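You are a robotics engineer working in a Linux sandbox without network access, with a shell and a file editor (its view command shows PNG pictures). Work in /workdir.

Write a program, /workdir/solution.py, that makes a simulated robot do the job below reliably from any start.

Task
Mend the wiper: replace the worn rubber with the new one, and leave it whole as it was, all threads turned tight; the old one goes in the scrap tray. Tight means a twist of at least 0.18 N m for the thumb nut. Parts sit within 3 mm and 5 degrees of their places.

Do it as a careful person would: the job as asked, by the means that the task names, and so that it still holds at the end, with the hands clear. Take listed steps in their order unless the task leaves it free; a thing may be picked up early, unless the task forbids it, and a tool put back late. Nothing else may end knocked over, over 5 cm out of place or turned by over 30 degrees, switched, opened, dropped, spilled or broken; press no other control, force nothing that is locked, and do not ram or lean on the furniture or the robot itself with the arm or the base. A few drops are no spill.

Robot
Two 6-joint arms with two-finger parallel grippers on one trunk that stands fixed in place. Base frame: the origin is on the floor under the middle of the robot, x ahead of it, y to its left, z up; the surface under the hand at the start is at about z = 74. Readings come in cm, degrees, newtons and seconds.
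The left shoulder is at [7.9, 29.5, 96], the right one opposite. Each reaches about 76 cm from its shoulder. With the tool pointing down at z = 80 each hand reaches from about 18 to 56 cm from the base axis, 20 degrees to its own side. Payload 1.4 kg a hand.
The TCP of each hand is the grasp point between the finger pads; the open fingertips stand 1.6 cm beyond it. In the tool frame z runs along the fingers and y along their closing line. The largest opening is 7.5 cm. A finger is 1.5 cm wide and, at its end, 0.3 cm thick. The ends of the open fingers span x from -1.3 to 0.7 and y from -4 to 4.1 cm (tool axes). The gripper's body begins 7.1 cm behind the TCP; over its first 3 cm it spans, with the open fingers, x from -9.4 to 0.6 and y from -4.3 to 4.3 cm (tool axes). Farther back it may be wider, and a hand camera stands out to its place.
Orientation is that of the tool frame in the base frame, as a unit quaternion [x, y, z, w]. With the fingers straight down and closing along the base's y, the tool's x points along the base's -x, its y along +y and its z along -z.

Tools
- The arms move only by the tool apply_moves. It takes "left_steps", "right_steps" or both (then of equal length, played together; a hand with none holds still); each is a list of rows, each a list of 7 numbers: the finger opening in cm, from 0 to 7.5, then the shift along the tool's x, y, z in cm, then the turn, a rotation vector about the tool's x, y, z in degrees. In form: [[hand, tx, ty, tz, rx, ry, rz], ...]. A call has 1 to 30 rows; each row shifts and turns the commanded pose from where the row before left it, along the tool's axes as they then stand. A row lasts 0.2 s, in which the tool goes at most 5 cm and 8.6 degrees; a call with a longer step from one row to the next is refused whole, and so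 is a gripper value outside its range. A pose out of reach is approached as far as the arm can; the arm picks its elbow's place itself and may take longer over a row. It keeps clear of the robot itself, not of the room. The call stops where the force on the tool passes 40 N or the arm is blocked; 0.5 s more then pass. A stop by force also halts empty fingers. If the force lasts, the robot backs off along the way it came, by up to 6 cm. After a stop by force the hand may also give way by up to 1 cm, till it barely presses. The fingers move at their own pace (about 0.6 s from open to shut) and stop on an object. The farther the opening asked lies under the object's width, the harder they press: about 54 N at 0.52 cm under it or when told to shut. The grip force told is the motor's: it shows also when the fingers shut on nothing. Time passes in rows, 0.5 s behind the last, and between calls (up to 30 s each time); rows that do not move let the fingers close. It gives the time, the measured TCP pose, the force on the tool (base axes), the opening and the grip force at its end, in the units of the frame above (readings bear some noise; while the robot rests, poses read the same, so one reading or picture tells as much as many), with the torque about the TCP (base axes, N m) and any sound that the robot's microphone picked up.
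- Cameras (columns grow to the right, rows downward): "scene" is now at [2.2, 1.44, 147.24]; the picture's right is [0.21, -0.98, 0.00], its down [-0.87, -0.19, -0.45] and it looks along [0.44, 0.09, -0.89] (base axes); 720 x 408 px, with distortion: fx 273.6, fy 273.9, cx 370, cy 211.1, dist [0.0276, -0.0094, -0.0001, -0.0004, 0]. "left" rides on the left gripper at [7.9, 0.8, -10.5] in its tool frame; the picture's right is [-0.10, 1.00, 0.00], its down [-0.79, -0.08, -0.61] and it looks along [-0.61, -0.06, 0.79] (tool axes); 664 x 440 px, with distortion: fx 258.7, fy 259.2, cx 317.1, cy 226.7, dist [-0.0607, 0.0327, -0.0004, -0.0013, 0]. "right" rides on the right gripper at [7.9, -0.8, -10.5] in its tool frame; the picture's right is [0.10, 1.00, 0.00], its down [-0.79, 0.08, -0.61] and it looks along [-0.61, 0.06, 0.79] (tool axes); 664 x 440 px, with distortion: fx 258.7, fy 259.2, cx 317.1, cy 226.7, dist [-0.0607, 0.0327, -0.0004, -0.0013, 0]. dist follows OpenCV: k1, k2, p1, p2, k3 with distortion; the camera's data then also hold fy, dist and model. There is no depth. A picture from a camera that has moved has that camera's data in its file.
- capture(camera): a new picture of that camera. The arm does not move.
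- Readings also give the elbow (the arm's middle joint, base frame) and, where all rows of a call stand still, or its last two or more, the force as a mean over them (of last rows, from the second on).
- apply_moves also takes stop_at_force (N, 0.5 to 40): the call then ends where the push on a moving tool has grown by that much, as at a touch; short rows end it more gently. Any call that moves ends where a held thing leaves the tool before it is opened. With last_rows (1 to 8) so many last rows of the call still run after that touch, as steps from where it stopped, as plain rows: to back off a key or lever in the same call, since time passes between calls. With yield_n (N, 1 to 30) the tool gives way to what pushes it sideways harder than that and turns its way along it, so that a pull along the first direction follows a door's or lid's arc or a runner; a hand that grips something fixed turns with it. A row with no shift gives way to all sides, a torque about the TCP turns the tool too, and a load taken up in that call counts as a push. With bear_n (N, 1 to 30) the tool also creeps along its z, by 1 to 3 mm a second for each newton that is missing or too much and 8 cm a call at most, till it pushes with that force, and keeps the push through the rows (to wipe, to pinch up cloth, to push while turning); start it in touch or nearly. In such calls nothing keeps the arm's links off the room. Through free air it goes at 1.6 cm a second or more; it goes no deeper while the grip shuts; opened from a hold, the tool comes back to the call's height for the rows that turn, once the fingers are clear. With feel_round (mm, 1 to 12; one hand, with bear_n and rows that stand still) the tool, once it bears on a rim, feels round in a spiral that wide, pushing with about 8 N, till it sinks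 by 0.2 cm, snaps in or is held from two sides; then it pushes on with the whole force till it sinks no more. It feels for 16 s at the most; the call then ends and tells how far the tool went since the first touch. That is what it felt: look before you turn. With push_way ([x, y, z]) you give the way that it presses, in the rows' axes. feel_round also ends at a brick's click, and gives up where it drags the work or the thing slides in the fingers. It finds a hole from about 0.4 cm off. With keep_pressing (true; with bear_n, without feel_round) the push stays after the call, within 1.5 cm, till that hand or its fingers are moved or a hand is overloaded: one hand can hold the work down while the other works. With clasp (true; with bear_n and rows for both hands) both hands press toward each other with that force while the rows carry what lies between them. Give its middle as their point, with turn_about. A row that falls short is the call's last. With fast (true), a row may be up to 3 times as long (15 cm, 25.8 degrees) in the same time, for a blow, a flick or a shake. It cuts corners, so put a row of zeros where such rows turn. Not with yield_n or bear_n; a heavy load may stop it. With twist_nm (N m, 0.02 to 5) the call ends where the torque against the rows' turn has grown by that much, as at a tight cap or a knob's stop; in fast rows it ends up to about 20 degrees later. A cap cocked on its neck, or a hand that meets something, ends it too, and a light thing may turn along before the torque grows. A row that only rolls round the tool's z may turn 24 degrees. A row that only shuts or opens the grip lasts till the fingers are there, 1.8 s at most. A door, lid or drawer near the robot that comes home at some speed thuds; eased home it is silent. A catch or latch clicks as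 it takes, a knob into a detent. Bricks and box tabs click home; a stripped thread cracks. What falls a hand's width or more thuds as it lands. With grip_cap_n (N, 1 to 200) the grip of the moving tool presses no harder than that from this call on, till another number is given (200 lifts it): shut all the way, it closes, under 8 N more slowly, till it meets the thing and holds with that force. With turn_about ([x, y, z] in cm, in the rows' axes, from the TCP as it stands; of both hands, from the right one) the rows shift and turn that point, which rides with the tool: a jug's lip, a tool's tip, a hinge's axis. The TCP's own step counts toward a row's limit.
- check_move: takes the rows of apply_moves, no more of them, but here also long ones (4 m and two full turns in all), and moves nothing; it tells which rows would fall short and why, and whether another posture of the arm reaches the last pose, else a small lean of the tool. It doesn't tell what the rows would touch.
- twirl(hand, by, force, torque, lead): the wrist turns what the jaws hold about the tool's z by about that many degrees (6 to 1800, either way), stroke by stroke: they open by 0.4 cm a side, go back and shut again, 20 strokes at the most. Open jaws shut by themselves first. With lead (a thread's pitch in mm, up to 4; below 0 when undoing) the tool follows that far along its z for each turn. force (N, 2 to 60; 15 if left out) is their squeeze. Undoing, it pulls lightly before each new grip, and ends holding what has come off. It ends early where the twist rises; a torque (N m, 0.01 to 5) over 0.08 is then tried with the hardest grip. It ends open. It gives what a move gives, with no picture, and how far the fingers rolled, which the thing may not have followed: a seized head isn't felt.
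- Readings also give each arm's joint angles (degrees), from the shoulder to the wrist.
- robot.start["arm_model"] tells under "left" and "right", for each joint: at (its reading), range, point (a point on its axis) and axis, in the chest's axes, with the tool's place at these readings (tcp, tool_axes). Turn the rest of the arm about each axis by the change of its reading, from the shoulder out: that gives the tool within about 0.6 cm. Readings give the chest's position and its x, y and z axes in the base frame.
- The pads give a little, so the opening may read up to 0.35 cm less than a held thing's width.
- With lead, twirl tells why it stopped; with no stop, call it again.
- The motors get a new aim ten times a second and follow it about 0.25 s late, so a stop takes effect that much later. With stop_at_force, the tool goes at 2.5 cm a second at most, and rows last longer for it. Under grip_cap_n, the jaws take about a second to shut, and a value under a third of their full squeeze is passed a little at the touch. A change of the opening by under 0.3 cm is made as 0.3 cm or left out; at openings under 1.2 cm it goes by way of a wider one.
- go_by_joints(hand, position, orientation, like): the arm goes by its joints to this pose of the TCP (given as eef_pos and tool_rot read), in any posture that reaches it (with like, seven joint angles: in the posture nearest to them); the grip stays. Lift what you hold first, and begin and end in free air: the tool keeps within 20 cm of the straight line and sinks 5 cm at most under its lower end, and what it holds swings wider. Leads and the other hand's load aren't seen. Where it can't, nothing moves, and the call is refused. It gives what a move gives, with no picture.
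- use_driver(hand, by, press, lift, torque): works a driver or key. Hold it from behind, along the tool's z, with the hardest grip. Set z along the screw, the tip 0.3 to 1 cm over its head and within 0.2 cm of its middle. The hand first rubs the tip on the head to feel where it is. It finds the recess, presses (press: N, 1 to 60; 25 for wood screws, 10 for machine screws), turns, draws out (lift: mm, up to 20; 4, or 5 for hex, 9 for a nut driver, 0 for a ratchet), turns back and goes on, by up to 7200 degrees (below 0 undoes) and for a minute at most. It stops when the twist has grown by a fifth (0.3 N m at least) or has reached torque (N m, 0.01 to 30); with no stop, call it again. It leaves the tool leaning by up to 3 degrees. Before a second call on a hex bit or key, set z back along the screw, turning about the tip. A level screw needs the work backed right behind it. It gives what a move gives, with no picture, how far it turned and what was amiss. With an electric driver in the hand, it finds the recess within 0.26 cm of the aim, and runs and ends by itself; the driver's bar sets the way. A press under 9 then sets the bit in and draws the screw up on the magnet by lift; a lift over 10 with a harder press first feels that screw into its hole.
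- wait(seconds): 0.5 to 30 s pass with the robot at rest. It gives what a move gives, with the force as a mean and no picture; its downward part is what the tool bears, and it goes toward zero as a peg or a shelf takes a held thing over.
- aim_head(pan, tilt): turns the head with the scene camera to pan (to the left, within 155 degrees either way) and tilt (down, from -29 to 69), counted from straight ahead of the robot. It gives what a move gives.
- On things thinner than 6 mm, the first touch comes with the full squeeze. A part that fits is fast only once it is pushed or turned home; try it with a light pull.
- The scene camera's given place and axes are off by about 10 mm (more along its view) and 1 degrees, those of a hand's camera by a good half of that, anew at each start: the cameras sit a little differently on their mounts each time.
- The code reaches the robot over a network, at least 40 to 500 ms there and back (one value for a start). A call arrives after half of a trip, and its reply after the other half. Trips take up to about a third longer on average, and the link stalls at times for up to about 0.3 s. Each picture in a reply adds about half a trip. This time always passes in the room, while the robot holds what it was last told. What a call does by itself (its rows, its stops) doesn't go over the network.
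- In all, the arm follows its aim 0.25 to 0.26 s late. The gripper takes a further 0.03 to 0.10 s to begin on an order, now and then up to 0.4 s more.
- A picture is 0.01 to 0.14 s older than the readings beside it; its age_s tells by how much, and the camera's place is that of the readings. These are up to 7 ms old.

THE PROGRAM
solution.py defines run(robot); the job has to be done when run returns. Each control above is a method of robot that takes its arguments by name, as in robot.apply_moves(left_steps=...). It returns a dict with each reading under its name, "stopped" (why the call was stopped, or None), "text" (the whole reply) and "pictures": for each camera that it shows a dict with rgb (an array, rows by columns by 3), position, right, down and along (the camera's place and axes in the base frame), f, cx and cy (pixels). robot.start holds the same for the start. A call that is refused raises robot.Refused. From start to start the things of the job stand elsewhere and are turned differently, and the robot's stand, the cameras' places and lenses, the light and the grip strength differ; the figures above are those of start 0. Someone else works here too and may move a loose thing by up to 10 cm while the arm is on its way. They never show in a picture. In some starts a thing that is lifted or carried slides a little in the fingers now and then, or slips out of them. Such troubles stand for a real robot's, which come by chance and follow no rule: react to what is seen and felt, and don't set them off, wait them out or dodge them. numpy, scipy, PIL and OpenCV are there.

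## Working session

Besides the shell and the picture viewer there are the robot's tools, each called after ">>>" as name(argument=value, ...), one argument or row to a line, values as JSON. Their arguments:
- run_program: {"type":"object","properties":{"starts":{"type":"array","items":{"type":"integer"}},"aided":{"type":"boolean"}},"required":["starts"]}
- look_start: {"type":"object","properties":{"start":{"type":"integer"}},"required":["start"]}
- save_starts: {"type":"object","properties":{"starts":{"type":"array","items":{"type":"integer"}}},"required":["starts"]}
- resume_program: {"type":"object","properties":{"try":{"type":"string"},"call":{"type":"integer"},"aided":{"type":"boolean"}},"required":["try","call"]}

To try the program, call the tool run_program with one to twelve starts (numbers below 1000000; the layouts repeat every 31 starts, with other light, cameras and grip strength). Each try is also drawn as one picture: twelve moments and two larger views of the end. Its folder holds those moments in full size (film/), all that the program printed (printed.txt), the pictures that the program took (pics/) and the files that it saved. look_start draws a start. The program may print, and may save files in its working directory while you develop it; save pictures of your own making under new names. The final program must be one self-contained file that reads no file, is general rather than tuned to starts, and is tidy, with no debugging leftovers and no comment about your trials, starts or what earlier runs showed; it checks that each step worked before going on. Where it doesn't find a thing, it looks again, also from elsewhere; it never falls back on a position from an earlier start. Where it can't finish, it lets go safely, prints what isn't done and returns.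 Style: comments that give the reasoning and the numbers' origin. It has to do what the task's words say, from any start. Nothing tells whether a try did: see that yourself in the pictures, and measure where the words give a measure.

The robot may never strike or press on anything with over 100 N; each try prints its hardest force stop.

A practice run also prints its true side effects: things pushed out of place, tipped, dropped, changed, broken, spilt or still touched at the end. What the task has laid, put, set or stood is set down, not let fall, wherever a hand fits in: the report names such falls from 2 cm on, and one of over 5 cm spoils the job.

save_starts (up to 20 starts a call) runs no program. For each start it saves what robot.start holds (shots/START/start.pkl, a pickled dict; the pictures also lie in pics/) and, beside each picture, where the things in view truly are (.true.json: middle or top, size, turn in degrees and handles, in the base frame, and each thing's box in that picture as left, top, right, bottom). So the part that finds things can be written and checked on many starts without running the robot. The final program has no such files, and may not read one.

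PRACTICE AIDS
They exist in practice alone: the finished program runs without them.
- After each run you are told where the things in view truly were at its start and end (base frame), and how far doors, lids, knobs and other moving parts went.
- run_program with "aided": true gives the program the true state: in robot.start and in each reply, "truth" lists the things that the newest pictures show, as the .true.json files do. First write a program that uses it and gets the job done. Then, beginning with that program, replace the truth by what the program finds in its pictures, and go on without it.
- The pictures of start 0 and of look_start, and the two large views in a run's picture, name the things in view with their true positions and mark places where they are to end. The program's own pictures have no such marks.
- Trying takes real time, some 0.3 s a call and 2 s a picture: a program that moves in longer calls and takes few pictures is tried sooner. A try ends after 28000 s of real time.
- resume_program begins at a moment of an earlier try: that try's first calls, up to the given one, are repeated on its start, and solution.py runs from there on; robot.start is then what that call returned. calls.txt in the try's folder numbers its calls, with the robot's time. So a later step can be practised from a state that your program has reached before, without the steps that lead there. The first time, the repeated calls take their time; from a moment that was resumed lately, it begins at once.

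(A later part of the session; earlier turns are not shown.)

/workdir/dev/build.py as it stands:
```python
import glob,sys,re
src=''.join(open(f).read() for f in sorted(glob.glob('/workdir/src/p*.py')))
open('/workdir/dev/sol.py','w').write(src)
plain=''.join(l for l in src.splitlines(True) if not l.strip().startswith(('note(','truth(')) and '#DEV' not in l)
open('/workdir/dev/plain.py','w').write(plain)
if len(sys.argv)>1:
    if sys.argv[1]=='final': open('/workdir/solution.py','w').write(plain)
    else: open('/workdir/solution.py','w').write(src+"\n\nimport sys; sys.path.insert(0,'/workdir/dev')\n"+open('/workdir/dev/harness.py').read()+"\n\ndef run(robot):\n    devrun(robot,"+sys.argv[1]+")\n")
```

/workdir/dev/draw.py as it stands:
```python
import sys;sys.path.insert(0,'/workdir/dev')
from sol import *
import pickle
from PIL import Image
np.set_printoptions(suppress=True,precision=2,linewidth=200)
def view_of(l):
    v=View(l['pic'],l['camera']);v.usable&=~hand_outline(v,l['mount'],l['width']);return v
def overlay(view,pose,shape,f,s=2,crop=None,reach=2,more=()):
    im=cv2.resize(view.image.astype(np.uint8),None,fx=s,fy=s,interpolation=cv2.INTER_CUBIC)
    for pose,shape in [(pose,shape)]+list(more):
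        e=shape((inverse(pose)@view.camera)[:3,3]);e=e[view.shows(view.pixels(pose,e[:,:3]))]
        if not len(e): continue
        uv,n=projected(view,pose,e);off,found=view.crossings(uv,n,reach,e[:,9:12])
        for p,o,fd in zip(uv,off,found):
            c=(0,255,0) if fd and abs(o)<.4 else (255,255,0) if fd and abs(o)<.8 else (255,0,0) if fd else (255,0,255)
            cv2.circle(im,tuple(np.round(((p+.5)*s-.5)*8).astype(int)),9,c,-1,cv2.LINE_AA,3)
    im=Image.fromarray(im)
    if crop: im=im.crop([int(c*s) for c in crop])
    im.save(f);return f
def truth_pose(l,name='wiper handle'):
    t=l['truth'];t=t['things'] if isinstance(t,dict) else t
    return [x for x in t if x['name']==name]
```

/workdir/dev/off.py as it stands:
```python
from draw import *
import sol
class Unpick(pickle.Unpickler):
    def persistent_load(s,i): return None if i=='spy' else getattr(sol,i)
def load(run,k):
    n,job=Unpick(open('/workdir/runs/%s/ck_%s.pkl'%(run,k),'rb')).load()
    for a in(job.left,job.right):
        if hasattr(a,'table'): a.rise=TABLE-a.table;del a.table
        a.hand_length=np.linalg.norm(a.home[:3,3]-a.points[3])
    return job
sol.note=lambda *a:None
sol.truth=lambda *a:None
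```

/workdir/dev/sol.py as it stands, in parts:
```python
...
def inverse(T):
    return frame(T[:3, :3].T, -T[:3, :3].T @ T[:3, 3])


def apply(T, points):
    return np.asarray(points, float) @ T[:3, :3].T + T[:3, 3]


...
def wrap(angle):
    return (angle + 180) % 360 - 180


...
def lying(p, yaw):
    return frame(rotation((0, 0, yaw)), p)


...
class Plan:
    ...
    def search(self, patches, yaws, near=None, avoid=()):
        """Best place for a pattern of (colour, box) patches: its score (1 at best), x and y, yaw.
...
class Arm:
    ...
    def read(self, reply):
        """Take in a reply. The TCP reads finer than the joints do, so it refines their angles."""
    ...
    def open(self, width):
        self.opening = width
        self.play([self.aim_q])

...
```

>>> run_program(
  starts=[3007,3010,3012,3015,3018,3020,3023,3026,3028,3031,3034,3036],
)

```text
start 3007: the program ran to its end; ended at 1239 s after 728 calls; force stops 0; side effects: none; picture: runs/069_start3007/film.png
truly, at the start (base frame, cm): wiper handle middle [46.7, 8.8, 75.8], turned -35.0 degrees; new rubber middle [50.8, -11.7, 75.0], turned -27.0 degrees; clamp bar middle [45.0, 6.4, 76.0], turned -35.0 degrees; thumb nut middle [40.1, 9.9, 77.2], turned -35.0 degrees; thumb nut middle [49.9, 2.9, 77.2], turned -35.0 degrees; worn rubber middle [44.4, 5.6, 75.0], turned -35.0 degrees; scrap top [54.4, 27.3, 74.4], turned -87.0 degrees; spare rubber board middle [54.5, -17.5, 74.3], turned -90.0 degrees; scrap tray middle [54.4, 27.3, 75.1], turned -87.0 degrees
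truly, at the end (base frame, cm): wiper handle middle [46.6, 8.5, 75.8], turned -37.0 degrees; new rubber middle [44.1, 5.4, 75.0], turned -37.0 degrees; clamp bar middle [44.8, 6.0, 76.0], turned -37.0 degrees; thumb nut middle [40.0, 9.7, 77.2], turned -42.0 degrees; thumb nut middle [49.5, 2.4, 77.2], turned 114.0 degrees; worn rubber middle [54.2, 27.2, 74.8], turned 3.0 degrees; scrap top [54.4, 27.3, 74.4], turned -87.0 degrees; scrap tray middle [54.4, 27.3, 75.1], turned -87.0 degrees; spare rubber board middle [54.5, -17.5, 74.3], turned -90.0 degrees
Trying again, because the new rubber lies out of the right arm's reach.
Trying again, because the wiper has shifted under the hand.
The right nut is tight: the hand reads 0.43 N m.
The left nut is tight: the hand reads 0.36 N m.
The wiper is mended, and the worn rubber lies in the scrap tray.

start 3010: the program ran to its end; ended at 1204 s after 745 calls; force stops 0; side effects: none; picture: runs/069_start3010/film.png
truly, at the start (base frame, cm): wiper handle middle [41.7, -9.3, 75.8], turned -52.0 degrees; new rubber middle [50.1, -38.6, 75.0], turned 51.0 degrees; clamp bar middle [39.3, -11.1, 76.0], turned -52.0 degrees; thumb nut middle [35.6, -6.4, 77.2], turned -52.0 degrees; thumb nut middle [43.0, -15.8, 77.2], turned -52.0 degrees; worn rubber middle [38.6, -11.7, 75.0], turned -52.0 degrees; scrap top [51.4, 15.1, 74.4], turned -90.0 degrees; scrap tray middle [51.4, 15.1, 75.1], turned -90.0 degrees; spare rubber board middle [52.3, -33.4, 74.3], turned -90.0 degrees
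truly, at the end (base frame, cm): wiper handle middle [41.4, -8.8, 75.8], turned -53.0 degrees; new rubber middle [38.2, -11.1, 75.0], turned -53.0 degrees; clamp bar middle [39.0, -10.7, 76.0], turned -54.0 degrees; thumb nut middle [35.4, -5.8, 77.2], turned -53.0 degrees; thumb nut middle [42.6, -15.4, 77.2], turned -62.0 degrees; worn rubber middle [51.6, 15.2, 74.8], turned 0.0 degrees; scrap top [51.4, 15.1, 74.4], turned -90.0 degrees; spare rubber board middle [52.3, -33.4, 74.3], turned -90.0 degrees; scrap tray middle [51.4, 15.1, 75.1], turned -90.0 degrees
The right nut is tight: the hand reads 0.36 N m.
The left nut is tight: the hand reads 0.35 N m.
The wiper is mended, and the worn rubber lies in the scrap tray.

start 3012: the program ran to its end; ended at 1436 s after 699 calls; force stops 0; side effects: none; picture: runs/069_start3012/film.png
truly, at the start (base frame, cm): wiper handle middle [37.7, -0.5, 75.8], turned -57.0 degrees; new rubber middle [51.2, -34.7, 75.0], turned 122.0 degrees; clamp bar middle [35.2, -2.1, 76.0], turned -57.0 degrees; thumb nut middle [31.9, 2.9, 77.2], turned -57.0 degrees; thumb nut middle [38.5, -7.1, 77.2], turned -57.0 degrees; worn rubber middle [34.4, -2.6, 75.0], turned -57.0 degrees; scrap top [54.2, 21.6, 74.4], turned -103.0 degrees; scrap tray middle [54.2, 21.6, 75.1], turned -103.0 degrees; spare rubber board middle [50.4, -30.8, 74.3], turned -88.0 degrees
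truly, at the end (base frame, cm): wiper handle middle [36.6, 0.2, 75.8], turned -60.0 degrees; new rubber middle [33.2, -1.7, 75.0], turned -60.0 degrees; clamp bar middle [34.0, -1.3, 76.0], turned -60.0 degrees; thumb nut middle [31.0, 3.9, 77.2], turned -58.0 degrees; thumb nut middle [37.0, -6.5, 77.2], turned -48.0 degrees; worn rubber middle [53.8, 21.7, 74.8], turned -13.0 degrees; scrap top [54.2, 21.6, 74.4], turned -103.0 degrees; spare rubber board middle [50.4, -30.8, 74.3], turned -88.0 degrees; scrap tray middle [54.2, 21.6, 75.1], turned -103.0 degrees
The right nut is tight: the hand reads 0.34 N m.
The left nut is tight: the hand reads 0.44 N m.
The wiper is mended, and the worn rubber lies in the scrap tray.

start 3015: the program ran to its end; ended at 1391 s after 683 calls; force stops 0; side effects: none; picture: runs/069_start3015/film.png
truly, at the start (base frame, cm): wiper handle middle [42.0, 5.6, 75.8], turned -72.0 degrees; new rubber middle [55.9, -20.7, 75.0], turned -112.0 degrees; clamp bar middle [39.1, 4.7, 76.0], turned -72.0 degrees; thumb nut middle [37.3, 10.4, 77.2], turned -72.0 degrees; thumb nut middle [40.9, -1.0, 77.2], turned -72.0 degrees; worn rubber middle [38.2, 4.4, 75.0], turned -72.0 degrees; scrap top [53.1, 31.1, 74.4], turned -84.0 degrees; spare rubber board middle [52.0, -22.1, 74.3], turned -85.0 degrees; scrap tray middle [53.1, 31.1, 75.1], turned -84.0 degrees
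truly, at the end (base frame, cm): wiper handle middle [41.6, 5.0, 75.8], turned -75.0 degrees; new rubber middle [37.8, 4.1, 75.0], turned -75.0 degrees; clamp bar middle [38.8, 4.1, 76.0], turned -75.0 degrees; thumb nut middle [37.1, 10.0, 77.2], turned -75.0 degrees; thumb nut middle [40.3, -1.6, 77.2], turned -91.0 degrees; worn rubber middle [53.3, 31.2, 74.8], turned 6.0 degrees; scrap top [53.1, 31.1, 74.4], turned -84.0 degrees; scrap tray middle [53.1, 31.1, 75.1], turned -84.0 degrees; spare rubber board middle [52.0, -22.1, 74.3], turned -85.0 degrees
The right nut is tight: the hand reads 0.35 N m.
The left nut is tight: the hand reads 0.39 N m.
The wiper is mended, and the worn rubber lies in the scrap tray.

start 3018: the program ran to its end; ended at 1240 s after 709 calls; force stops 0; side effects: none; picture: runs/069_start3018/film.png
truly, at the start (base frame, cm): wiper handle middle [48.4, 2.5, 75.8], turned -65.0 degrees; new rubber middle [61.4, -28.2, 75.0], turned -32.0 degrees; clamp bar middle [45.7, 1.2, 76.0], turned -65.0 degrees; thumb nut middle [43.1, 6.7, 77.2], turned -65.0 degrees; thumb nut middle [48.2, -4.2, 77.2], turned -65.0 degrees; worn rubber middle [44.8, 0.8, 75.0], turned -65.0 degrees; scrap top [56.1, 27.5, 74.4], turned -81.0 degrees; spare rubber board middle [58.2, -27.7, 74.3], turned -72.0 degrees; scrap tray middle [56.1, 27.5, 75.1], turned -81.0 degrees
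truly, at the end (base frame, cm): wiper handle middle [47.9, 2.3, 75.8], turned -67.0 degrees; new rubber middle [44.3, 0.9, 75.0], turned -67.0 degrees; clamp bar middle [45.1, 1.1, 76.0], turned -67.0 degrees; thumb nut middle [42.8, 6.7, 77.2], turned -56.0 degrees; thumb nut middle [47.4, -4.4, 77.2], turned -61.0 degrees; worn rubber middle [56.2, 27.5, 74.8], turned 9.0 degrees; scrap top [56.1, 27.5, 74.4], turned -81.0 degrees; scrap tray middle [56.1, 27.5, 75.1], turned -81.0 degrees; spare rubber board middle [58.2, -27.7, 74.3], turned -72.0 degrees
The right nut is tight: the hand reads 0.42 N m.
The left nut is tight: the hand reads 0.36 N m.
The wiper is mended, and the worn rubber lies in the scrap tray.

start 3020: the program ran to its end; ended at 1360 s after 774 calls; force stops 0; side effects: none; picture: runs/069_start3020/film.png
truly, at the start (base frame, cm): wiper handle middle [53.2, -5.6, 75.8], turned -59.0 degrees; new rubber middle [55.9, -23.7, 75.0], turned -177.0 degrees; clamp bar middle [50.6, -7.1, 76.0], turned -59.0 degrees; thumb nut middle [47.5, -1.9, 77.2], turned -59.0 degrees; thumb nut middle [53.6, -12.2, 77.2], turned -59.0 degrees; worn rubber middle [49.8, -7.6, 75.0], turned -59.0 degrees; scrap top [52.9, 24.5, 74.4], turned -109.0 degrees; spare rubber board middle [54.5, -27.5, 74.3], turned -90.0 degrees; scrap tray middle [52.9, 24.5, 75.1], turned -109.0 degrees
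truly, at the end (base frame, cm): wiper handle middle [52.3, -5.7, 75.8], turned -61.0 degrees; new rubber middle [48.8, -7.5, 75.0], turned -61.0 degrees; clamp bar middle [49.6, -7.1, 76.0], turned -61.0 degrees; thumb nut middle [46.7, -1.9, 77.2], turned -70.0 degrees; thumb nut middle [52.5, -12.4, 77.2], turned -73.0 degrees; worn rubber middle [53.1, 24.4, 74.8], turned -19.0 degrees; scrap top [52.9, 24.5, 74.4], turned -109.0 degrees; spare rubber board middle [54.5, -27.5, 74.3], turned -90.0 degrees; scrap tray middle [52.9, 24.5, 75.1], turned -109.0 degrees
Trying again, because the wiper lies out of the left arm's reach.
Trying again, because the wiper lies out of the left arm's reach.
The right nut is tight: the hand reads 0.38 N m.
The left nut is tight: the hand reads 0.42 N m.
The wiper is mended, and the worn rubber lies in the scrap tray.

start 3023: the program ran to its end; ended at 1064 s after 666 calls; force stops 0; side effects: none; picture: runs/069_start3023/film.png
truly, at the start (base frame, cm): wiper handle middle [39.4, -7.0, 75.8], turned -85.0 degrees; new rubber middle [60.0, -29.5, 75.0], turned 74.0 degrees; clamp bar middle [36.4, -7.3, 76.0], turned -85.0 degrees; thumb nut middle [35.9, -1.3, 77.2], turned -85.0 degrees; thumb nut middle [36.9, -13.2, 77.2], turned -85.0 degrees; worn rubber middle [35.5, -7.3, 75.0], turned -85.0 degrees; scrap top [53.7, 14.9, 74.4], turned -86.0 degrees; spare rubber board middle [54.0, -33.2, 74.3], turned -90.0 degrees; scrap tray middle [53.7, 14.9, 75.1], turned -86.0 degrees
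truly, at the end (base frame, cm): wiper handle middle [39.2, -7.3, 75.8], turned -87.0 degrees; new rubber middle [35.3, -7.4, 75.0], turned -87.0 degrees; clamp bar middle [36.2, -7.5, 76.0], turned -87.0 degrees; thumb nut middle [35.9, -1.4, 77.2], turned -83.0 degrees; thumb nut middle [36.5, -13.4, 77.2], turned -82.0 degrees; worn rubber middle [53.5, 14.8, 74.8], turned 4.0 degrees; scrap top [53.7, 14.9, 74.4], turned -86.0 degrees; spare rubber board middle [54.0, -33.1, 74.3], turned -90.0 degrees; scrap tray middle [53.7, 14.9, 75.1], turned -86.0 degrees
The right nut is tight: the hand reads 0.34 N m.
The left nut is tight: the hand reads 0.39 N m.
The wiper is mended, and the worn rubber lies in the scrap tray.

start 3026: the program ran to its end; ended at 1294 s after 667 calls; force stops 0; side effects: none; picture: runs/069_start3026/film.png
truly, at the start (base frame, cm): wiper handle middle [42.6, -1.8, 75.8], turned -123.0 degrees; new rubber middle [46.1, -21.2, 75.0], turned 7.0 degrees; clamp bar middle [40.1, -0.2, 76.0], turned -123.0 degrees; thumb nut middle [43.4, 4.9, 77.2], turned -123.0 degrees; thumb nut middle [36.9, -5.2, 77.2], turned -123.0 degrees; worn rubber middle [39.3, 0.4, 75.0], turned -123.0 degrees; scrap top [51.8, 24.9, 74.4], turned -110.0 degrees; scrap tray middle [51.8, 24.9, 75.1], turned -110.0 degrees; spare rubber board middle [53.1, -24.9, 74.3], turned -95.0 degrees
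truly, at the end (base frame, cm): wiper handle middle [41.9, -1.5, 75.8], turned -121.0 degrees; new rubber middle [38.7, 0.6, 75.0], turned -121.0 degrees; clamp bar middle [39.3, 0.1, 76.0], turned -121.0 degrees; thumb nut middle [42.5, 5.2, 77.2], turned -98.0 degrees; thumb nut middle [36.3, -5.1, 77.2], turned -113.0 degrees; worn rubber middle [52.4, 24.9, 74.8], turned -20.0 degrees; scrap top [51.8, 24.9, 74.4], turned -110.0 degrees; scrap tray middle [51.8, 24.9, 75.1], turned -110.0 degrees; spare rubber board middle [53.1, -24.9, 74.3], turned -95.0 degrees
The right nut is tight: the hand reads 0.38 N m.
The left nut is tight: the hand reads 0.36 N m.
The wiper is mended, and the worn rubber lies in the scrap tray.

start 3028: the program ran to its end; ended at 1142 s after 692 calls; force stops 0; side effects: none; picture: runs/069_start3028/film.png
truly, at the start (base frame, cm): wiper handle middle [57.2, 6.0, 75.8], turned -119.0 degrees; new rubber middle [45.3, -18.5, 75.0], turned -7.0 degrees; clamp bar middle [54.6, 7.4, 76.0], turned -119.0 degrees; thumb nut middle [57.5, 12.7, 77.2], turned -119.0 degrees; thumb nut middle [51.7, 2.2, 77.2], turned -119.0 degrees; worn rubber middle [53.8, 7.9, 75.0], turned -119.0 degrees; scrap top [52.9, 32.3, 74.4], turned -93.0 degrees; spare rubber board middle [54.1, -21.3, 74.3], turned -86.0 degrees; scrap tray middle [52.9, 32.3, 75.1], turned -93.0 degrees
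truly, at the end (base frame, cm): wiper handle middle [55.8, 6.4, 75.8], turned -116.0 degrees; new rubber middle [52.3, 8.2, 75.0], turned -116.0 degrees; clamp bar middle [53.0, 7.7, 76.0], turned -116.0 degrees; thumb nut middle [55.7, 13.2, 77.2], turned -118.0 degrees; thumb nut middle [50.4, 2.4, 77.2], turned -116.0 degrees; worn rubber middle [52.9, 32.4, 74.8], turned -3.0 degrees; scrap top [52.9, 32.3, 74.4], turned -93.0 degrees; scrap tray middle [52.9, 32.3, 75.1], turned -93.0 degrees; spare rubber board middle [54.0, -21.3, 74.3], turned -86.0 degrees
The right nut is tight: the hand reads 0.34 N m.
The left nut is tight: the hand reads 0.37 N m.
The wiper is mended, and the worn rubber lies in the scrap tray.

start 3031: the program ran to its end; ended at 1567 s after 769 calls; force stops 0; side effects: none; picture: runs/069_start3031/film.png
truly, at the start (base frame, cm): wiper handle middle [52.0, 10.9, 75.8], turned -80.0 degrees; new rubber middle [50.8, -17.9, 75.0], turned -102.0 degrees; clamp bar middle [49.1, 10.4, 76.0], turned -80.0 degrees; thumb nut middle [48.1, 16.3, 77.2], turned -80.0 degrees; thumb nut middle [50.1, 4.5, 77.2], turned -80.0 degrees; worn rubber middle [48.1, 10.2, 75.0], turned -80.0 degrees; scrap top [52.0, 34.7, 74.4], turned -100.0 degrees; scrap tray middle [52.0, 34.7, 75.1], turned -100.0 degrees; spare rubber board middle [53.8, -18.6, 74.3], turned -91.0 degrees
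truly, at the end (base frame, cm): wiper handle middle [51.7, 10.4, 75.8], turned -81.0 degrees; new rubber middle [47.8, 9.9, 75.0], turned -81.0 degrees; clamp bar middle [48.7, 10.0, 76.0], turned -81.0 degrees; thumb nut middle [47.8, 15.9, 77.2], turned -90.0 degrees; thumb nut middle [49.7, 4.0, 77.2], turned -76.0 degrees; worn rubber middle [52.1, 34.9, 74.8], turned -10.0 degrees; scrap top [52.0, 34.7, 74.4], turned -100.0 degrees; scrap tray middle [52.0, 34.7, 75.1], turned -100.0 degrees; spare rubber board middle [53.8, -18.6, 74.3], turned -91.0 degrees
Trying again, because the left hand is stopped or has lost the worn rubber.
The right nut is tight: the hand reads 0.36 N m.
The left nut is tight: the hand reads 0.40 N m.
The wiper is mended, and the worn rubber lies in the scrap tray.

start 3034: the program ran to its end; ended at 1194 s after 713 calls; force stops 1, the hardest at 40 N; side effects: none; picture: runs/069_start3034/film.png
truly, at the start (base frame, cm): wiper handle middle [52.1, 6.4, 75.8], turned -67.0 degrees; new rubber middle [48.9, -16.9, 75.0], turned 30.0 degrees; clamp bar middle [49.3, 5.3, 76.0], turned -67.0 degrees; thumb nut middle [47.0, 10.8, 77.2], turned -67.0 degrees; thumb nut middle [51.7, -0.3, 77.2], turned -67.0 degrees; worn rubber middle [48.4, 4.9, 75.0], turned -67.0 degrees; scrap top [57.0, 25.7, 74.4], turned -90.0 degrees; scrap tray middle [57.0, 25.7, 75.1], turned -90.0 degrees; spare rubber board middle [58.0, -22.9, 74.3], turned -93.0 degrees
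truly, at the end (base frame, cm): wiper handle middle [51.6, 5.8, 75.8], turned -69.0 degrees; new rubber middle [47.9, 4.5, 75.0], turned -69.0 degrees; clamp bar middle [48.7, 4.7, 76.0], turned -70.0 degrees; thumb nut middle [46.7, 10.4, 77.2], turned -67.0 degrees; thumb nut middle [50.9, -0.8, 77.2], turned -70.0 degrees; worn rubber middle [56.8, 25.9, 74.8], turned 0.0 degrees; scrap top [57.0, 25.7, 74.4], turned -90.0 degrees; scrap tray middle [57.0, 25.7, 75.1], turned -90.0 degrees; spare rubber board middle [58.0, -22.9, 74.3], turned -93.0 degrees
The right nut is tight: the hand reads 0.39 N m.
The left nut is tight: the hand reads 0.36 N m.
The wiper is mended, and the worn rubber lies in the scrap tray.

start 3036: the program ran to its end; ended at 1200 s after 692 calls; force stops 0; side effects: none; picture: runs/069_start3036/film.png
truly, at the start (base frame, cm): wiper handle middle [52.6, 10.2, 75.8], turned -114.0 degrees; new rubber middle [60.9, -21.1, 75.0], turned -47.0 degrees; clamp bar middle [49.9, 11.4, 76.0], turned -114.0 degrees; thumb nut middle [52.3, 16.9, 77.2], turned -114.0 degrees; thumb nut middle [47.5, 5.9, 77.2], turned -114.0 degrees; worn rubber middle [49.0, 11.8, 75.0], turned -114.0 degrees; scrap tray middle [64.4, 32.4, 75.1], turned -86.0 degrees; spare rubber board middle [64.4, -20.0, 74.3], turned -90.0 degrees
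truly, at the end (base frame, cm): wiper handle middle [51.4, 9.5, 75.8], turned -113.0 degrees; new rubber middle [47.9, 11.2, 75.0], turned -113.0 degrees; clamp bar middle [48.6, 10.7, 76.0], turned -113.0 degrees; thumb nut middle [51.0, 16.2, 77.2], turned -103.0 degrees; thumb nut middle [46.3, 5.2, 77.2], turned -98.0 degrees; worn rubber middle [64.3, 32.5, 74.8], turned 4.0 degrees; scrap top [64.5, 32.4, 74.4], turned -86.0 degrees; scrap tray middle [64.5, 32.4, 75.1], turned -86.0 degrees; spare rubber board middle [64.4, -20.0, 74.3], turned -90.0 degrees
The right nut is tight: the hand reads 0.37 N m.
The left nut is tight: the hand reads 0.33 N m.
The wiper is mended, and the worn rubber lies in the scrap tray.
```

```bash
cd /workdir; cat > /tmp/x5.py <<'E'
import sys; sys.path.insert(0,'/workdir/dev')
from off import *
import glob,re
for r in sorted(glob.glob('/workdir/runs/06[3-7]_*')):
    try: L=pickle.load(open(r+'/log.pkl','rb'))
    except Exception: continue
    l=L[-1];t=l['truth'];t=t['things'] if isinstance(t,dict) else t
    if not t or l['stage']!=13: continue
    w=[x for x in t if x['name']=='wiper handle'][0];N=open(r+'/notes.txt').read()
    out=[]
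    for x in t:
        if x['name']=='thumb nut':
            u=apply(inverse(lying(w['centre'],w['yaw'])),x['centre'])[0];out.append('%s %4d z%.1f'%('L' if u<0 else 'R',wrap(x['yaw']-w['yaw']),x['centre'][2]))
    print(r[14:],sorted(out),'dropnut',len(re.findall('DROPPED thumb',N)),'stray',N.count('stray ['),'trouble',N.count('TROUBLE'))
E
python3 /tmp/x5.py; ls runs/069_start3007 runs/069_start3007/pics | head -20; grep -n -i stop runs/069_start3034/calls.txt | head
```

```text
065_start1022 ['L  -59 z77.2', 'R  -27 z77.2'] dropnut 0 stray 1 trouble 0
065_start1023 ['L    6 z77.2', 'R   12 z77.2'] dropnut 0 stray 0 trouble 0
065_start1024 ['L   15 z77.2', 'R   13 z77.2'] dropnut 0 stray 0 trouble 0
065_start1025 ['L   -9 z77.2', 'R  -19 z77.2'] dropnut 0 stray 0 trouble 0
065_start1026 ['L    4 z77.2', 'R    2 z77.2'] dropnut 0 stray 0 trouble 0
065_start1027 ['L    4 z77.2', 'R    1 z77.2'] dropnut 0 stray 0 trouble 0
065_start1028 ['L    4 z77.2', 'R    4 z77.2'] dropnut 0 stray 0 trouble 0
065_start1030 ['L    5 z77.2', 'R   14 z77.2'] dropnut 0 stray 0 trouble 0
065_start1031 ['L   -4 z77.2', 'R  -14 z77.2'] dropnut 0 stray 0 trouble 0
065_start1032 ['L   10 z77.2', 'R    1 z77.2'] dropnut 0 stray 0 trouble 0
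065_start1033 ['L  -10 z77.2', 'R   -9 z77.2'] dropnut 0 stray 0 trouble 0
065_start1034 ['L    9 z77.2', 'R    2 z77.2'] dropnut 0 stray 0 trouble 0
066_start10 ['L    8 z77.2', 'R    6 z77.2'] dropnut 0 stray 0 trouble 0
066_start1035 ['L    6 z77.2', 'R  -13 z77.2'] dropnut 0 stray 0 trouble 0
066_start1037 ['L    5 z77.2', 'R   -8 z77.2'] dropnut 0 stray 0 trouble 0
066_start1038 ['L   -4 z77.2', 'R  164 z77.2'] dropnut 0 stray 6 trouble 1
066_start1039 ['L    5 z77.2', 'R  -10 z77.2'] dropnut 0 stray 0 trouble 0
066_start1040 ['L    0 z77.2', 'R   -8 z77.2'] dropnut 3 stray 3 trouble 4
066_start13 ['L   30 z77.2', 'R  -15 z77.2'] dropnut 1 stray 1 trouble 1
066_start19 ['L    0 z77.2', 'R   -4 z77.2'] dropnut 0 stray 0 trouble 0
066_start21 ['L   -4 z77.2', 'R   -4 z77.2'] dropnut 0 stray 0 trouble 1
066_start26 ['L   15 z77.2', 'R   72 z77.2'] dropnut 0 stray 1 trouble 1
066_start27 ['L   -2 z77.2', 'R   -9 z77.2'] dropnut 0 stray 0 trouble 1
066_start6 ['L   15 z77.2', 'R  -15 z77.2'] dropnut 2 stray 5 trouble 4
067_start2033 ['L   -1 z77.2', 'R   -1 z77.2'] dropnut 1 stray 3 trouble 1
067_start2034 ['L    8 z77.2', 'R    1 z77.2'] dropnut 0 stray 0 trouble 1
067_start2035 ['L   -4 z77.2', 'R   -8 z77.2'] dropnut 0 stray 0 trouble 0
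067_start2036 ['L   18 z77.2', 'R    0 z77.2'] dropnut 1 stray 1 trouble 1
067_start2037 ['L   12 z77.2', 'R    9 z77.2'] dropnut 0 stray 0 trouble 0
067_start2038 ['L   15 z77.2', 'R    0 z77.2'] dropnut 0 stray 0 trouble 0
067_start2039 ['L   21 z77.2', 'R   19 z77.2'] dropnut 0 stray 0 trouble 0
067_start2040 ['L   -5 z77.2', 'R   86 z77.2'] dropnut 3 stray 2 trouble 4
067_start2041 ['L    8 z77.2', 'R   18 z77.2'] dropnut 0 stray 0 trouble 0
067_start2042 ['L -123 z77.2', 'R   -3 z77.2'] dropnut 1 stray 4 trouble 5
067_start2043 ['L    7 z77.2', 'R  -14 z77.2'] dropnut 1 stray 0 trouble 2
runs/069_start3007:
calls.txt
film
film.png
pics
printed.txt
solution.py

runs/069_start3007/pics:
000_left.json
000_left.png
000_right.json
000_right.png
000_scene.json
000_scene.png
003_left.json
003_left.png
007_right.json
007_right.png
009_scene.json
```

View /workdir/runs/069_start3007/film.png

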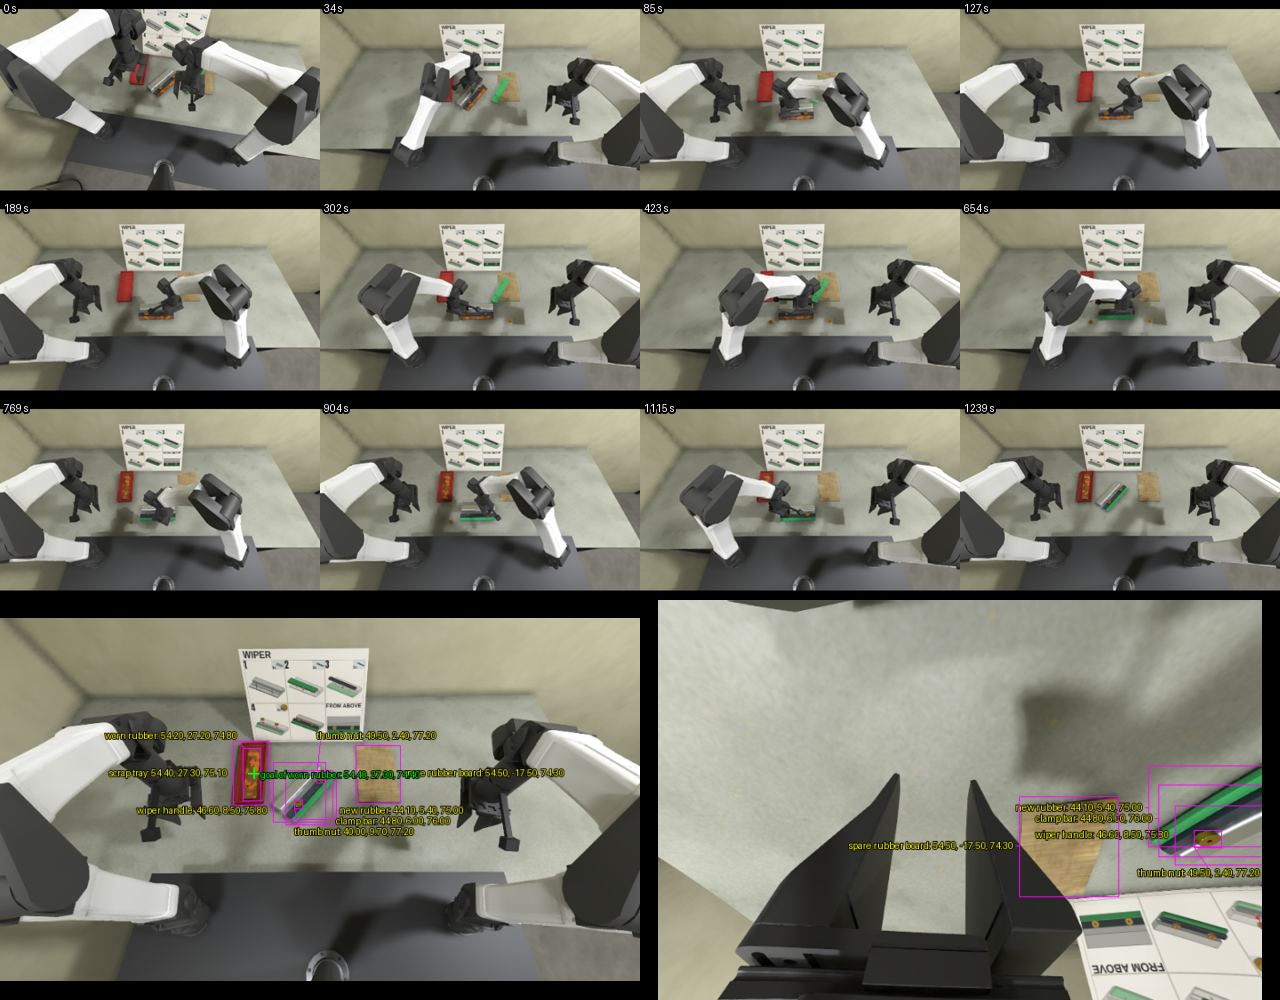

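```bash
cd /workdir; cat > /tmp/x6.py <<'E'
import sys; sys.path.insert(0,'/workdir/dev')
from off import *
import glob,re
for r in ['065_start1023','065_start1022','066_start1038','066_start1040','066_start13','066_start26','066_start6','067_start2033','067_start2036','067_start2040','067_start2042']:
    L=pickle.load(open('/workdir/runs/'+r+'/log.pkl','rb'));N=open('/workdir/runs/'+r+'/notes.txt').read().split('\n')
    for st,sg in((9,1),(10,-1)):
        out=[]
        for l in L:
            if l['stage']!=st: continue
            t=l['truth'];t=t['things'] if isinstance(t,dict) else t
            w=[x for x in t if x['name']=='wiper handle']
            if not w: continue
            w=w[0]
            for x in t:
                if x['name']=='thumb nut':
                    u=apply(inverse(lying(w['centre'],w['yaw'])),x['centre'])
                    if abs(u[0]-6*sg)<2.5 and abs(u[1]+2.9)<2.5: out.append('%d/%.1f'%(wrap(x['yaw']-w['yaw']),x['centre'][2]-77))
        i=[k for k,s in enumerate(N) if '== %d '%st in s][0];j=[k for k,s in enumerate(N) if '== %d '%(st+1) in s][0]
        print(r,'RL'[st-9],' '.join(out[-16:]),'|',[re.search('most (\S+)',s).group(1) for s in N[i:j] if 'most' in s and 'twists' in s])
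E
python3 /tmp/x6.py
```

```text
065_start1023 R 89/2.4 89/2.3 -131/0.8 5/0.7 140/0.7 -86/0.6 49/0.5 -176/0.5 -41/0.4 95/0.3 -131/0.3 | ['872']
065_start1023 L 96/2.4 95/2.5 -128/0.8 6/0.7 142/0.7 -84/0.6 51/0.5 -174/0.5 -39/0.4 96/0.3 -129/0.3 | ['864']
065_start1022 R 51/2.1 52/2.2 -168/0.8 -33/0.7 102/0.7 -123/0.6 12/0.5 147/0.5 -78/0.4 57/0.3 -168/0.3 | ['872']
065_start1022 L 27/2.5 27/2.4 161/0.8 -65/0.7 68/0.7 -160/0.6 -29/0.5 106/0.5 -120/0.4 16/0.3 151/0.3 | ['880']
066_start1038 R -118/2.2 -117/2.4 20/0.8 171/0.7 -53/0.7 82/0.6 -143/0.5 -9/0.5 127/0.4 -98/0.3 37/0.3 | ['860']
066_start1038 L 83/2.7 84/2.4 -137/0.8 -2/0.7 133/0.7 -91/0.6 44/0.5 178/0.5 -47/0.4 88/0.3 -137/0.3 | ['872']
066_start1040 R 87/2.3 87/2.4 -136/0.8 -1/0.7 133/0.7 -91/0.6 44/0.5 179/0.5 -46/0.4 89/0.3 -136/0.3 | ['864']
066_start1040 L 92/2.5 92/2.3 -132/0.8 5/0.7 138/0.7 -86/0.6 48/0.5 -177/0.5 -41/0.4 94/0.3 -133/0.3 | ['872']
066_start13 R 86/2.3 86/2.3 -136/0.8 -2/0.7 133/0.7 -92/0.6 44/0.5 178/0.5 -47/0.4 88/0.3 -137/0.3 | ['860']
066_start13 L 123/2.4 123/2.2 -98/0.8 44/0.7 -167/0.7 -31/0.6 104/0.5 -120/0.5 14/0.4 149/0.3 -75/0.3 57/0.2 | ['857', '833']
066_start26 R 147/2.4 147/2.4 -79/0.8 57/0.7 -168/0.7 -32/0.6 104/0.5 -122/0.5 14/0.4 149/0.3 -74/0.3 | ['876']
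066_start26 L 93/2.5 93/2.4 -129/0.8 5/0.7 141/0.7 -85/0.6 50/0.5 -175/0.5 -40/0.4 94/0.3 -131/0.3 | ['876']
066_start6 R 63/2.5 63/2.3 -161/0.8 -23/0.7 115/0.7 -106/0.6 34/0.5 -180/0.5 -41/0.4 94/0.3 -131/0.3 5/0.2 | ['856', '836']
066_start6 L 93/2.5 94/2.3 -128/0.8 6/0.7 142/0.7 -84/0.6 51/0.5 -173/0.5 -40/0.4 95/0.3 -130/0.3 | ['872']
067_start2033 R 90/2.3 91/2.4 -133/0.8 4/0.7 139/0.7 -86/0.6 49/0.5 -176/0.5 -41/0.4 94/0.3 -131/0.3 | ['872']
067_start2033 L 94/2.2 95/2.4 -127/0.8 8/0.7 144/0.7 -81/0.6 53/0.5 -171/0.5 -37/0.4 97/0.3 -127/0.3 | ['868']
067_start2036 R 89/2.6 89/2.5 -133/0.8 1/0.7 136/0.7 -88/0.6 47/0.5 -179/0.5 -44/0.4 92/0.3 -134/0.3 | ['868']
067_start2036 L 111/1.6 111/2.4 -111/0.8 28/0.7 167/0.7 -52/0.6 96/0.5 -129/0.5 6/0.4 141/0.3 -83/0.3 50/0.2 | ['856', '824']
067_start2040 R 176/2.3 177/2.5 -44/0.8 92/0.7 -134/0.7 2/0.6 136/0.5 -89/0.5 46/0.4 -178/0.3 -44/0.3 | ['868']
067_start2040 L 92/2.5 92/2.4 -129/0.8 8/0.7 142/0.7 -84/0.6 52/0.5 -174/0.5 -39/0.4 95/0.3 -129/0.3 | ['864']
067_start2042 R 83/2.4 83/2.2 -139/0.8 -5/0.7 130/0.7 -95/0.6 41/0.5 175/0.5 -49/0.4 86/0.3 -139/0.3 | ['876']
067_start2042 L -45/2.5 -45/2.4 93/0.8 -132/0.7 3/0.7 138/0.6 -87/0.5 48/0.5 -177/0.4 -43/0.3 94/0.3 | ['872']/tmp/x6.py:19: SyntaxWarning: invalid escape sequence '\S'
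  print(r,'RL'[st-9],' '.join(out[-16:]),'|',[re.search('most (\S+)',s).group(1) for s in N[i:j] if 'most' in s and 'twists' in s])
```

```bash
cd /workdir; cp solution.py /tmp/final_069.py; cp solution.py dev/final_069.py; python3 dev/build.py None
```

```text
(no output)
```

>>> run_program(
  starts=[3007,3020,3034],
  aided=true,
)

```text
start 3007: the program ran to its end; ended at 1203 s after 706 calls; force stops 0; side effects: none; picture: runs/070_start3007/film.png
truly, at the start (base frame, cm): wiper handle middle [46.7, 8.8, 75.8], turned -35.0 degrees; new rubber middle [50.8, -11.7, 75.0], turned -27.0 degrees; clamp bar middle [45.0, 6.4, 76.0], turned -35.0 degrees; thumb nut middle [40.1, 9.9, 77.2], turned -35.0 degrees; thumb nut middle [49.9, 2.9, 77.2], turned -35.0 degrees; worn rubber middle [44.4, 5.6, 75.0], turned -35.0 degrees; scrap top [54.4, 27.3, 74.4], turned -87.0 degrees; spare rubber board middle [54.5, -17.5, 74.3], turned -90.0 degrees; scrap tray middle [54.4, 27.3, 75.1], turned -87.0 degrees
truly, at the end (base frame, cm): wiper handle middle [46.6, 8.4, 75.8], turned -37.0 degrees; new rubber middle [44.1, 5.4, 75.0], turned -37.0 degrees; clamp bar middle [44.8, 6.0, 76.0], turned -38.0 degrees; thumb nut middle [40.0, 9.7, 77.2], turned -25.0 degrees; thumb nut middle [49.6, 2.4, 77.2], turned -29.0 degrees; worn rubber middle [54.5, 27.3, 74.8], turned 3.0 degrees; scrap top [54.4, 27.3, 74.4], turned -87.0 degrees; scrap tray middle [54.4, 27.3, 75.1], turned -87.0 degrees; spare rubber board middle [54.5, -17.5, 74.3], turned -90.0 degrees
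Trying again, because the new rubber lies out of the right arm's reach.
The right nut is tight: the hand reads 0.33 N m.
The left nut is tight: the hand reads 0.36 N m.

start 3020: the program ran to its end; ended at 1392 s after 789 calls; force stops 0; side effects: none; picture: runs/070_start3020/film.png
truly, at the start (base frame, cm): wiper handle middle [53.2, -5.6, 75.8], turned -59.0 degrees; new rubber middle [55.9, -23.7, 75.0], turned -177.0 degrees; clamp bar middle [50.6, -7.1, 76.0], turned -59.0 degrees; thumb nut middle [47.5, -1.9, 77.2], turned -59.0 degrees; thumb nut middle [53.6, -12.2, 77.2], turned -59.0 degrees; worn rubber middle [49.8, -7.6, 75.0], turned -59.0 degrees; scrap top [52.9, 24.5, 74.4], turned -109.0 degrees; spare rubber board middle [54.5, -27.5, 74.3], turned -90.0 degrees; scrap tray middle [52.9, 24.5, 75.1], turned -109.0 degrees
truly, at the end (base frame, cm): wiper handle middle [52.1, -5.7, 75.8], turned -61.0 degrees; new rubber middle [48.7, -7.6, 75.0], turned -61.0 degrees; clamp bar middle [49.5, -7.2, 76.0], turned -60.0 degrees; thumb nut middle [46.6, -2.0, 77.2], turned -70.0 degrees; thumb nut middle [52.4, -12.4, 77.2], turned -73.0 degrees; worn rubber middle [52.7, 24.4, 74.8], turned -20.0 degrees; scrap top [52.9, 24.5, 74.4], turned -109.0 degrees; spare rubber board middle [54.5, -27.5, 74.3], turned -90.0 degrees; scrap tray middle [52.9, 24.5, 75.1], turned -109.0 degrees
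Trying again, because the wiper lies out of the left arm's reach.
Trying again, because the wiper lies out of the left arm's reach.
Trying again, because the worn rubber does not lie in the tray.
The right nut is tight: the hand reads 0.34 N m.
The left nut is tight: the hand reads 0.53 N m.

start 3034: the program ran to its end; ended at 1224 s after 729 calls; force stops 0; side effects: none; picture: runs/070_start3034/film.png
truly, at the start (base frame, cm): wiper handle middle [52.1, 6.4, 75.8], turned -67.0 degrees; new rubber middle [48.9, -16.9, 75.0], turned 30.0 degrees; clamp bar middle [49.3, 5.3, 76.0], turned -67.0 degrees; thumb nut middle [47.0, 10.8, 77.2], turned -67.0 degrees; thumb nut middle [51.7, -0.3, 77.2], turned -67.0 degrees; worn rubber middle [48.4, 4.9, 75.0], turned -67.0 degrees; scrap top [57.0, 25.7, 74.4], turned -90.0 degrees; scrap tray middle [57.0, 25.7, 75.1], turned -90.0 degrees; spare rubber board middle [58.0, -22.9, 74.3], turned -93.0 degrees
truly, at the end (base frame, cm): wiper handle middle [51.7, 6.1, 75.8], turned -70.0 degrees; new rubber middle [48.0, 4.8, 75.0], turned -69.0 degrees; clamp bar middle [49.0, 5.1, 76.0], turned -70.0 degrees; thumb nut middle [46.8, 10.7, 77.2], turned -70.0 degrees; thumb nut middle [51.0, -0.6, 77.2], turned -81.0 degrees; worn rubber middle [56.9, 25.9, 74.8], turned 0.0 degrees; scrap top [57.0, 25.7, 74.4], turned -90.0 degrees; scrap tray middle [57.0, 25.7, 75.1], turned -90.0 degrees; spare rubber board middle [58.0, -22.9, 74.3], turned -93.0 degrees
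The right nut is tight: the hand reads 0.40 N m.
The left nut is tight: the hand reads 0.44 N m.
```

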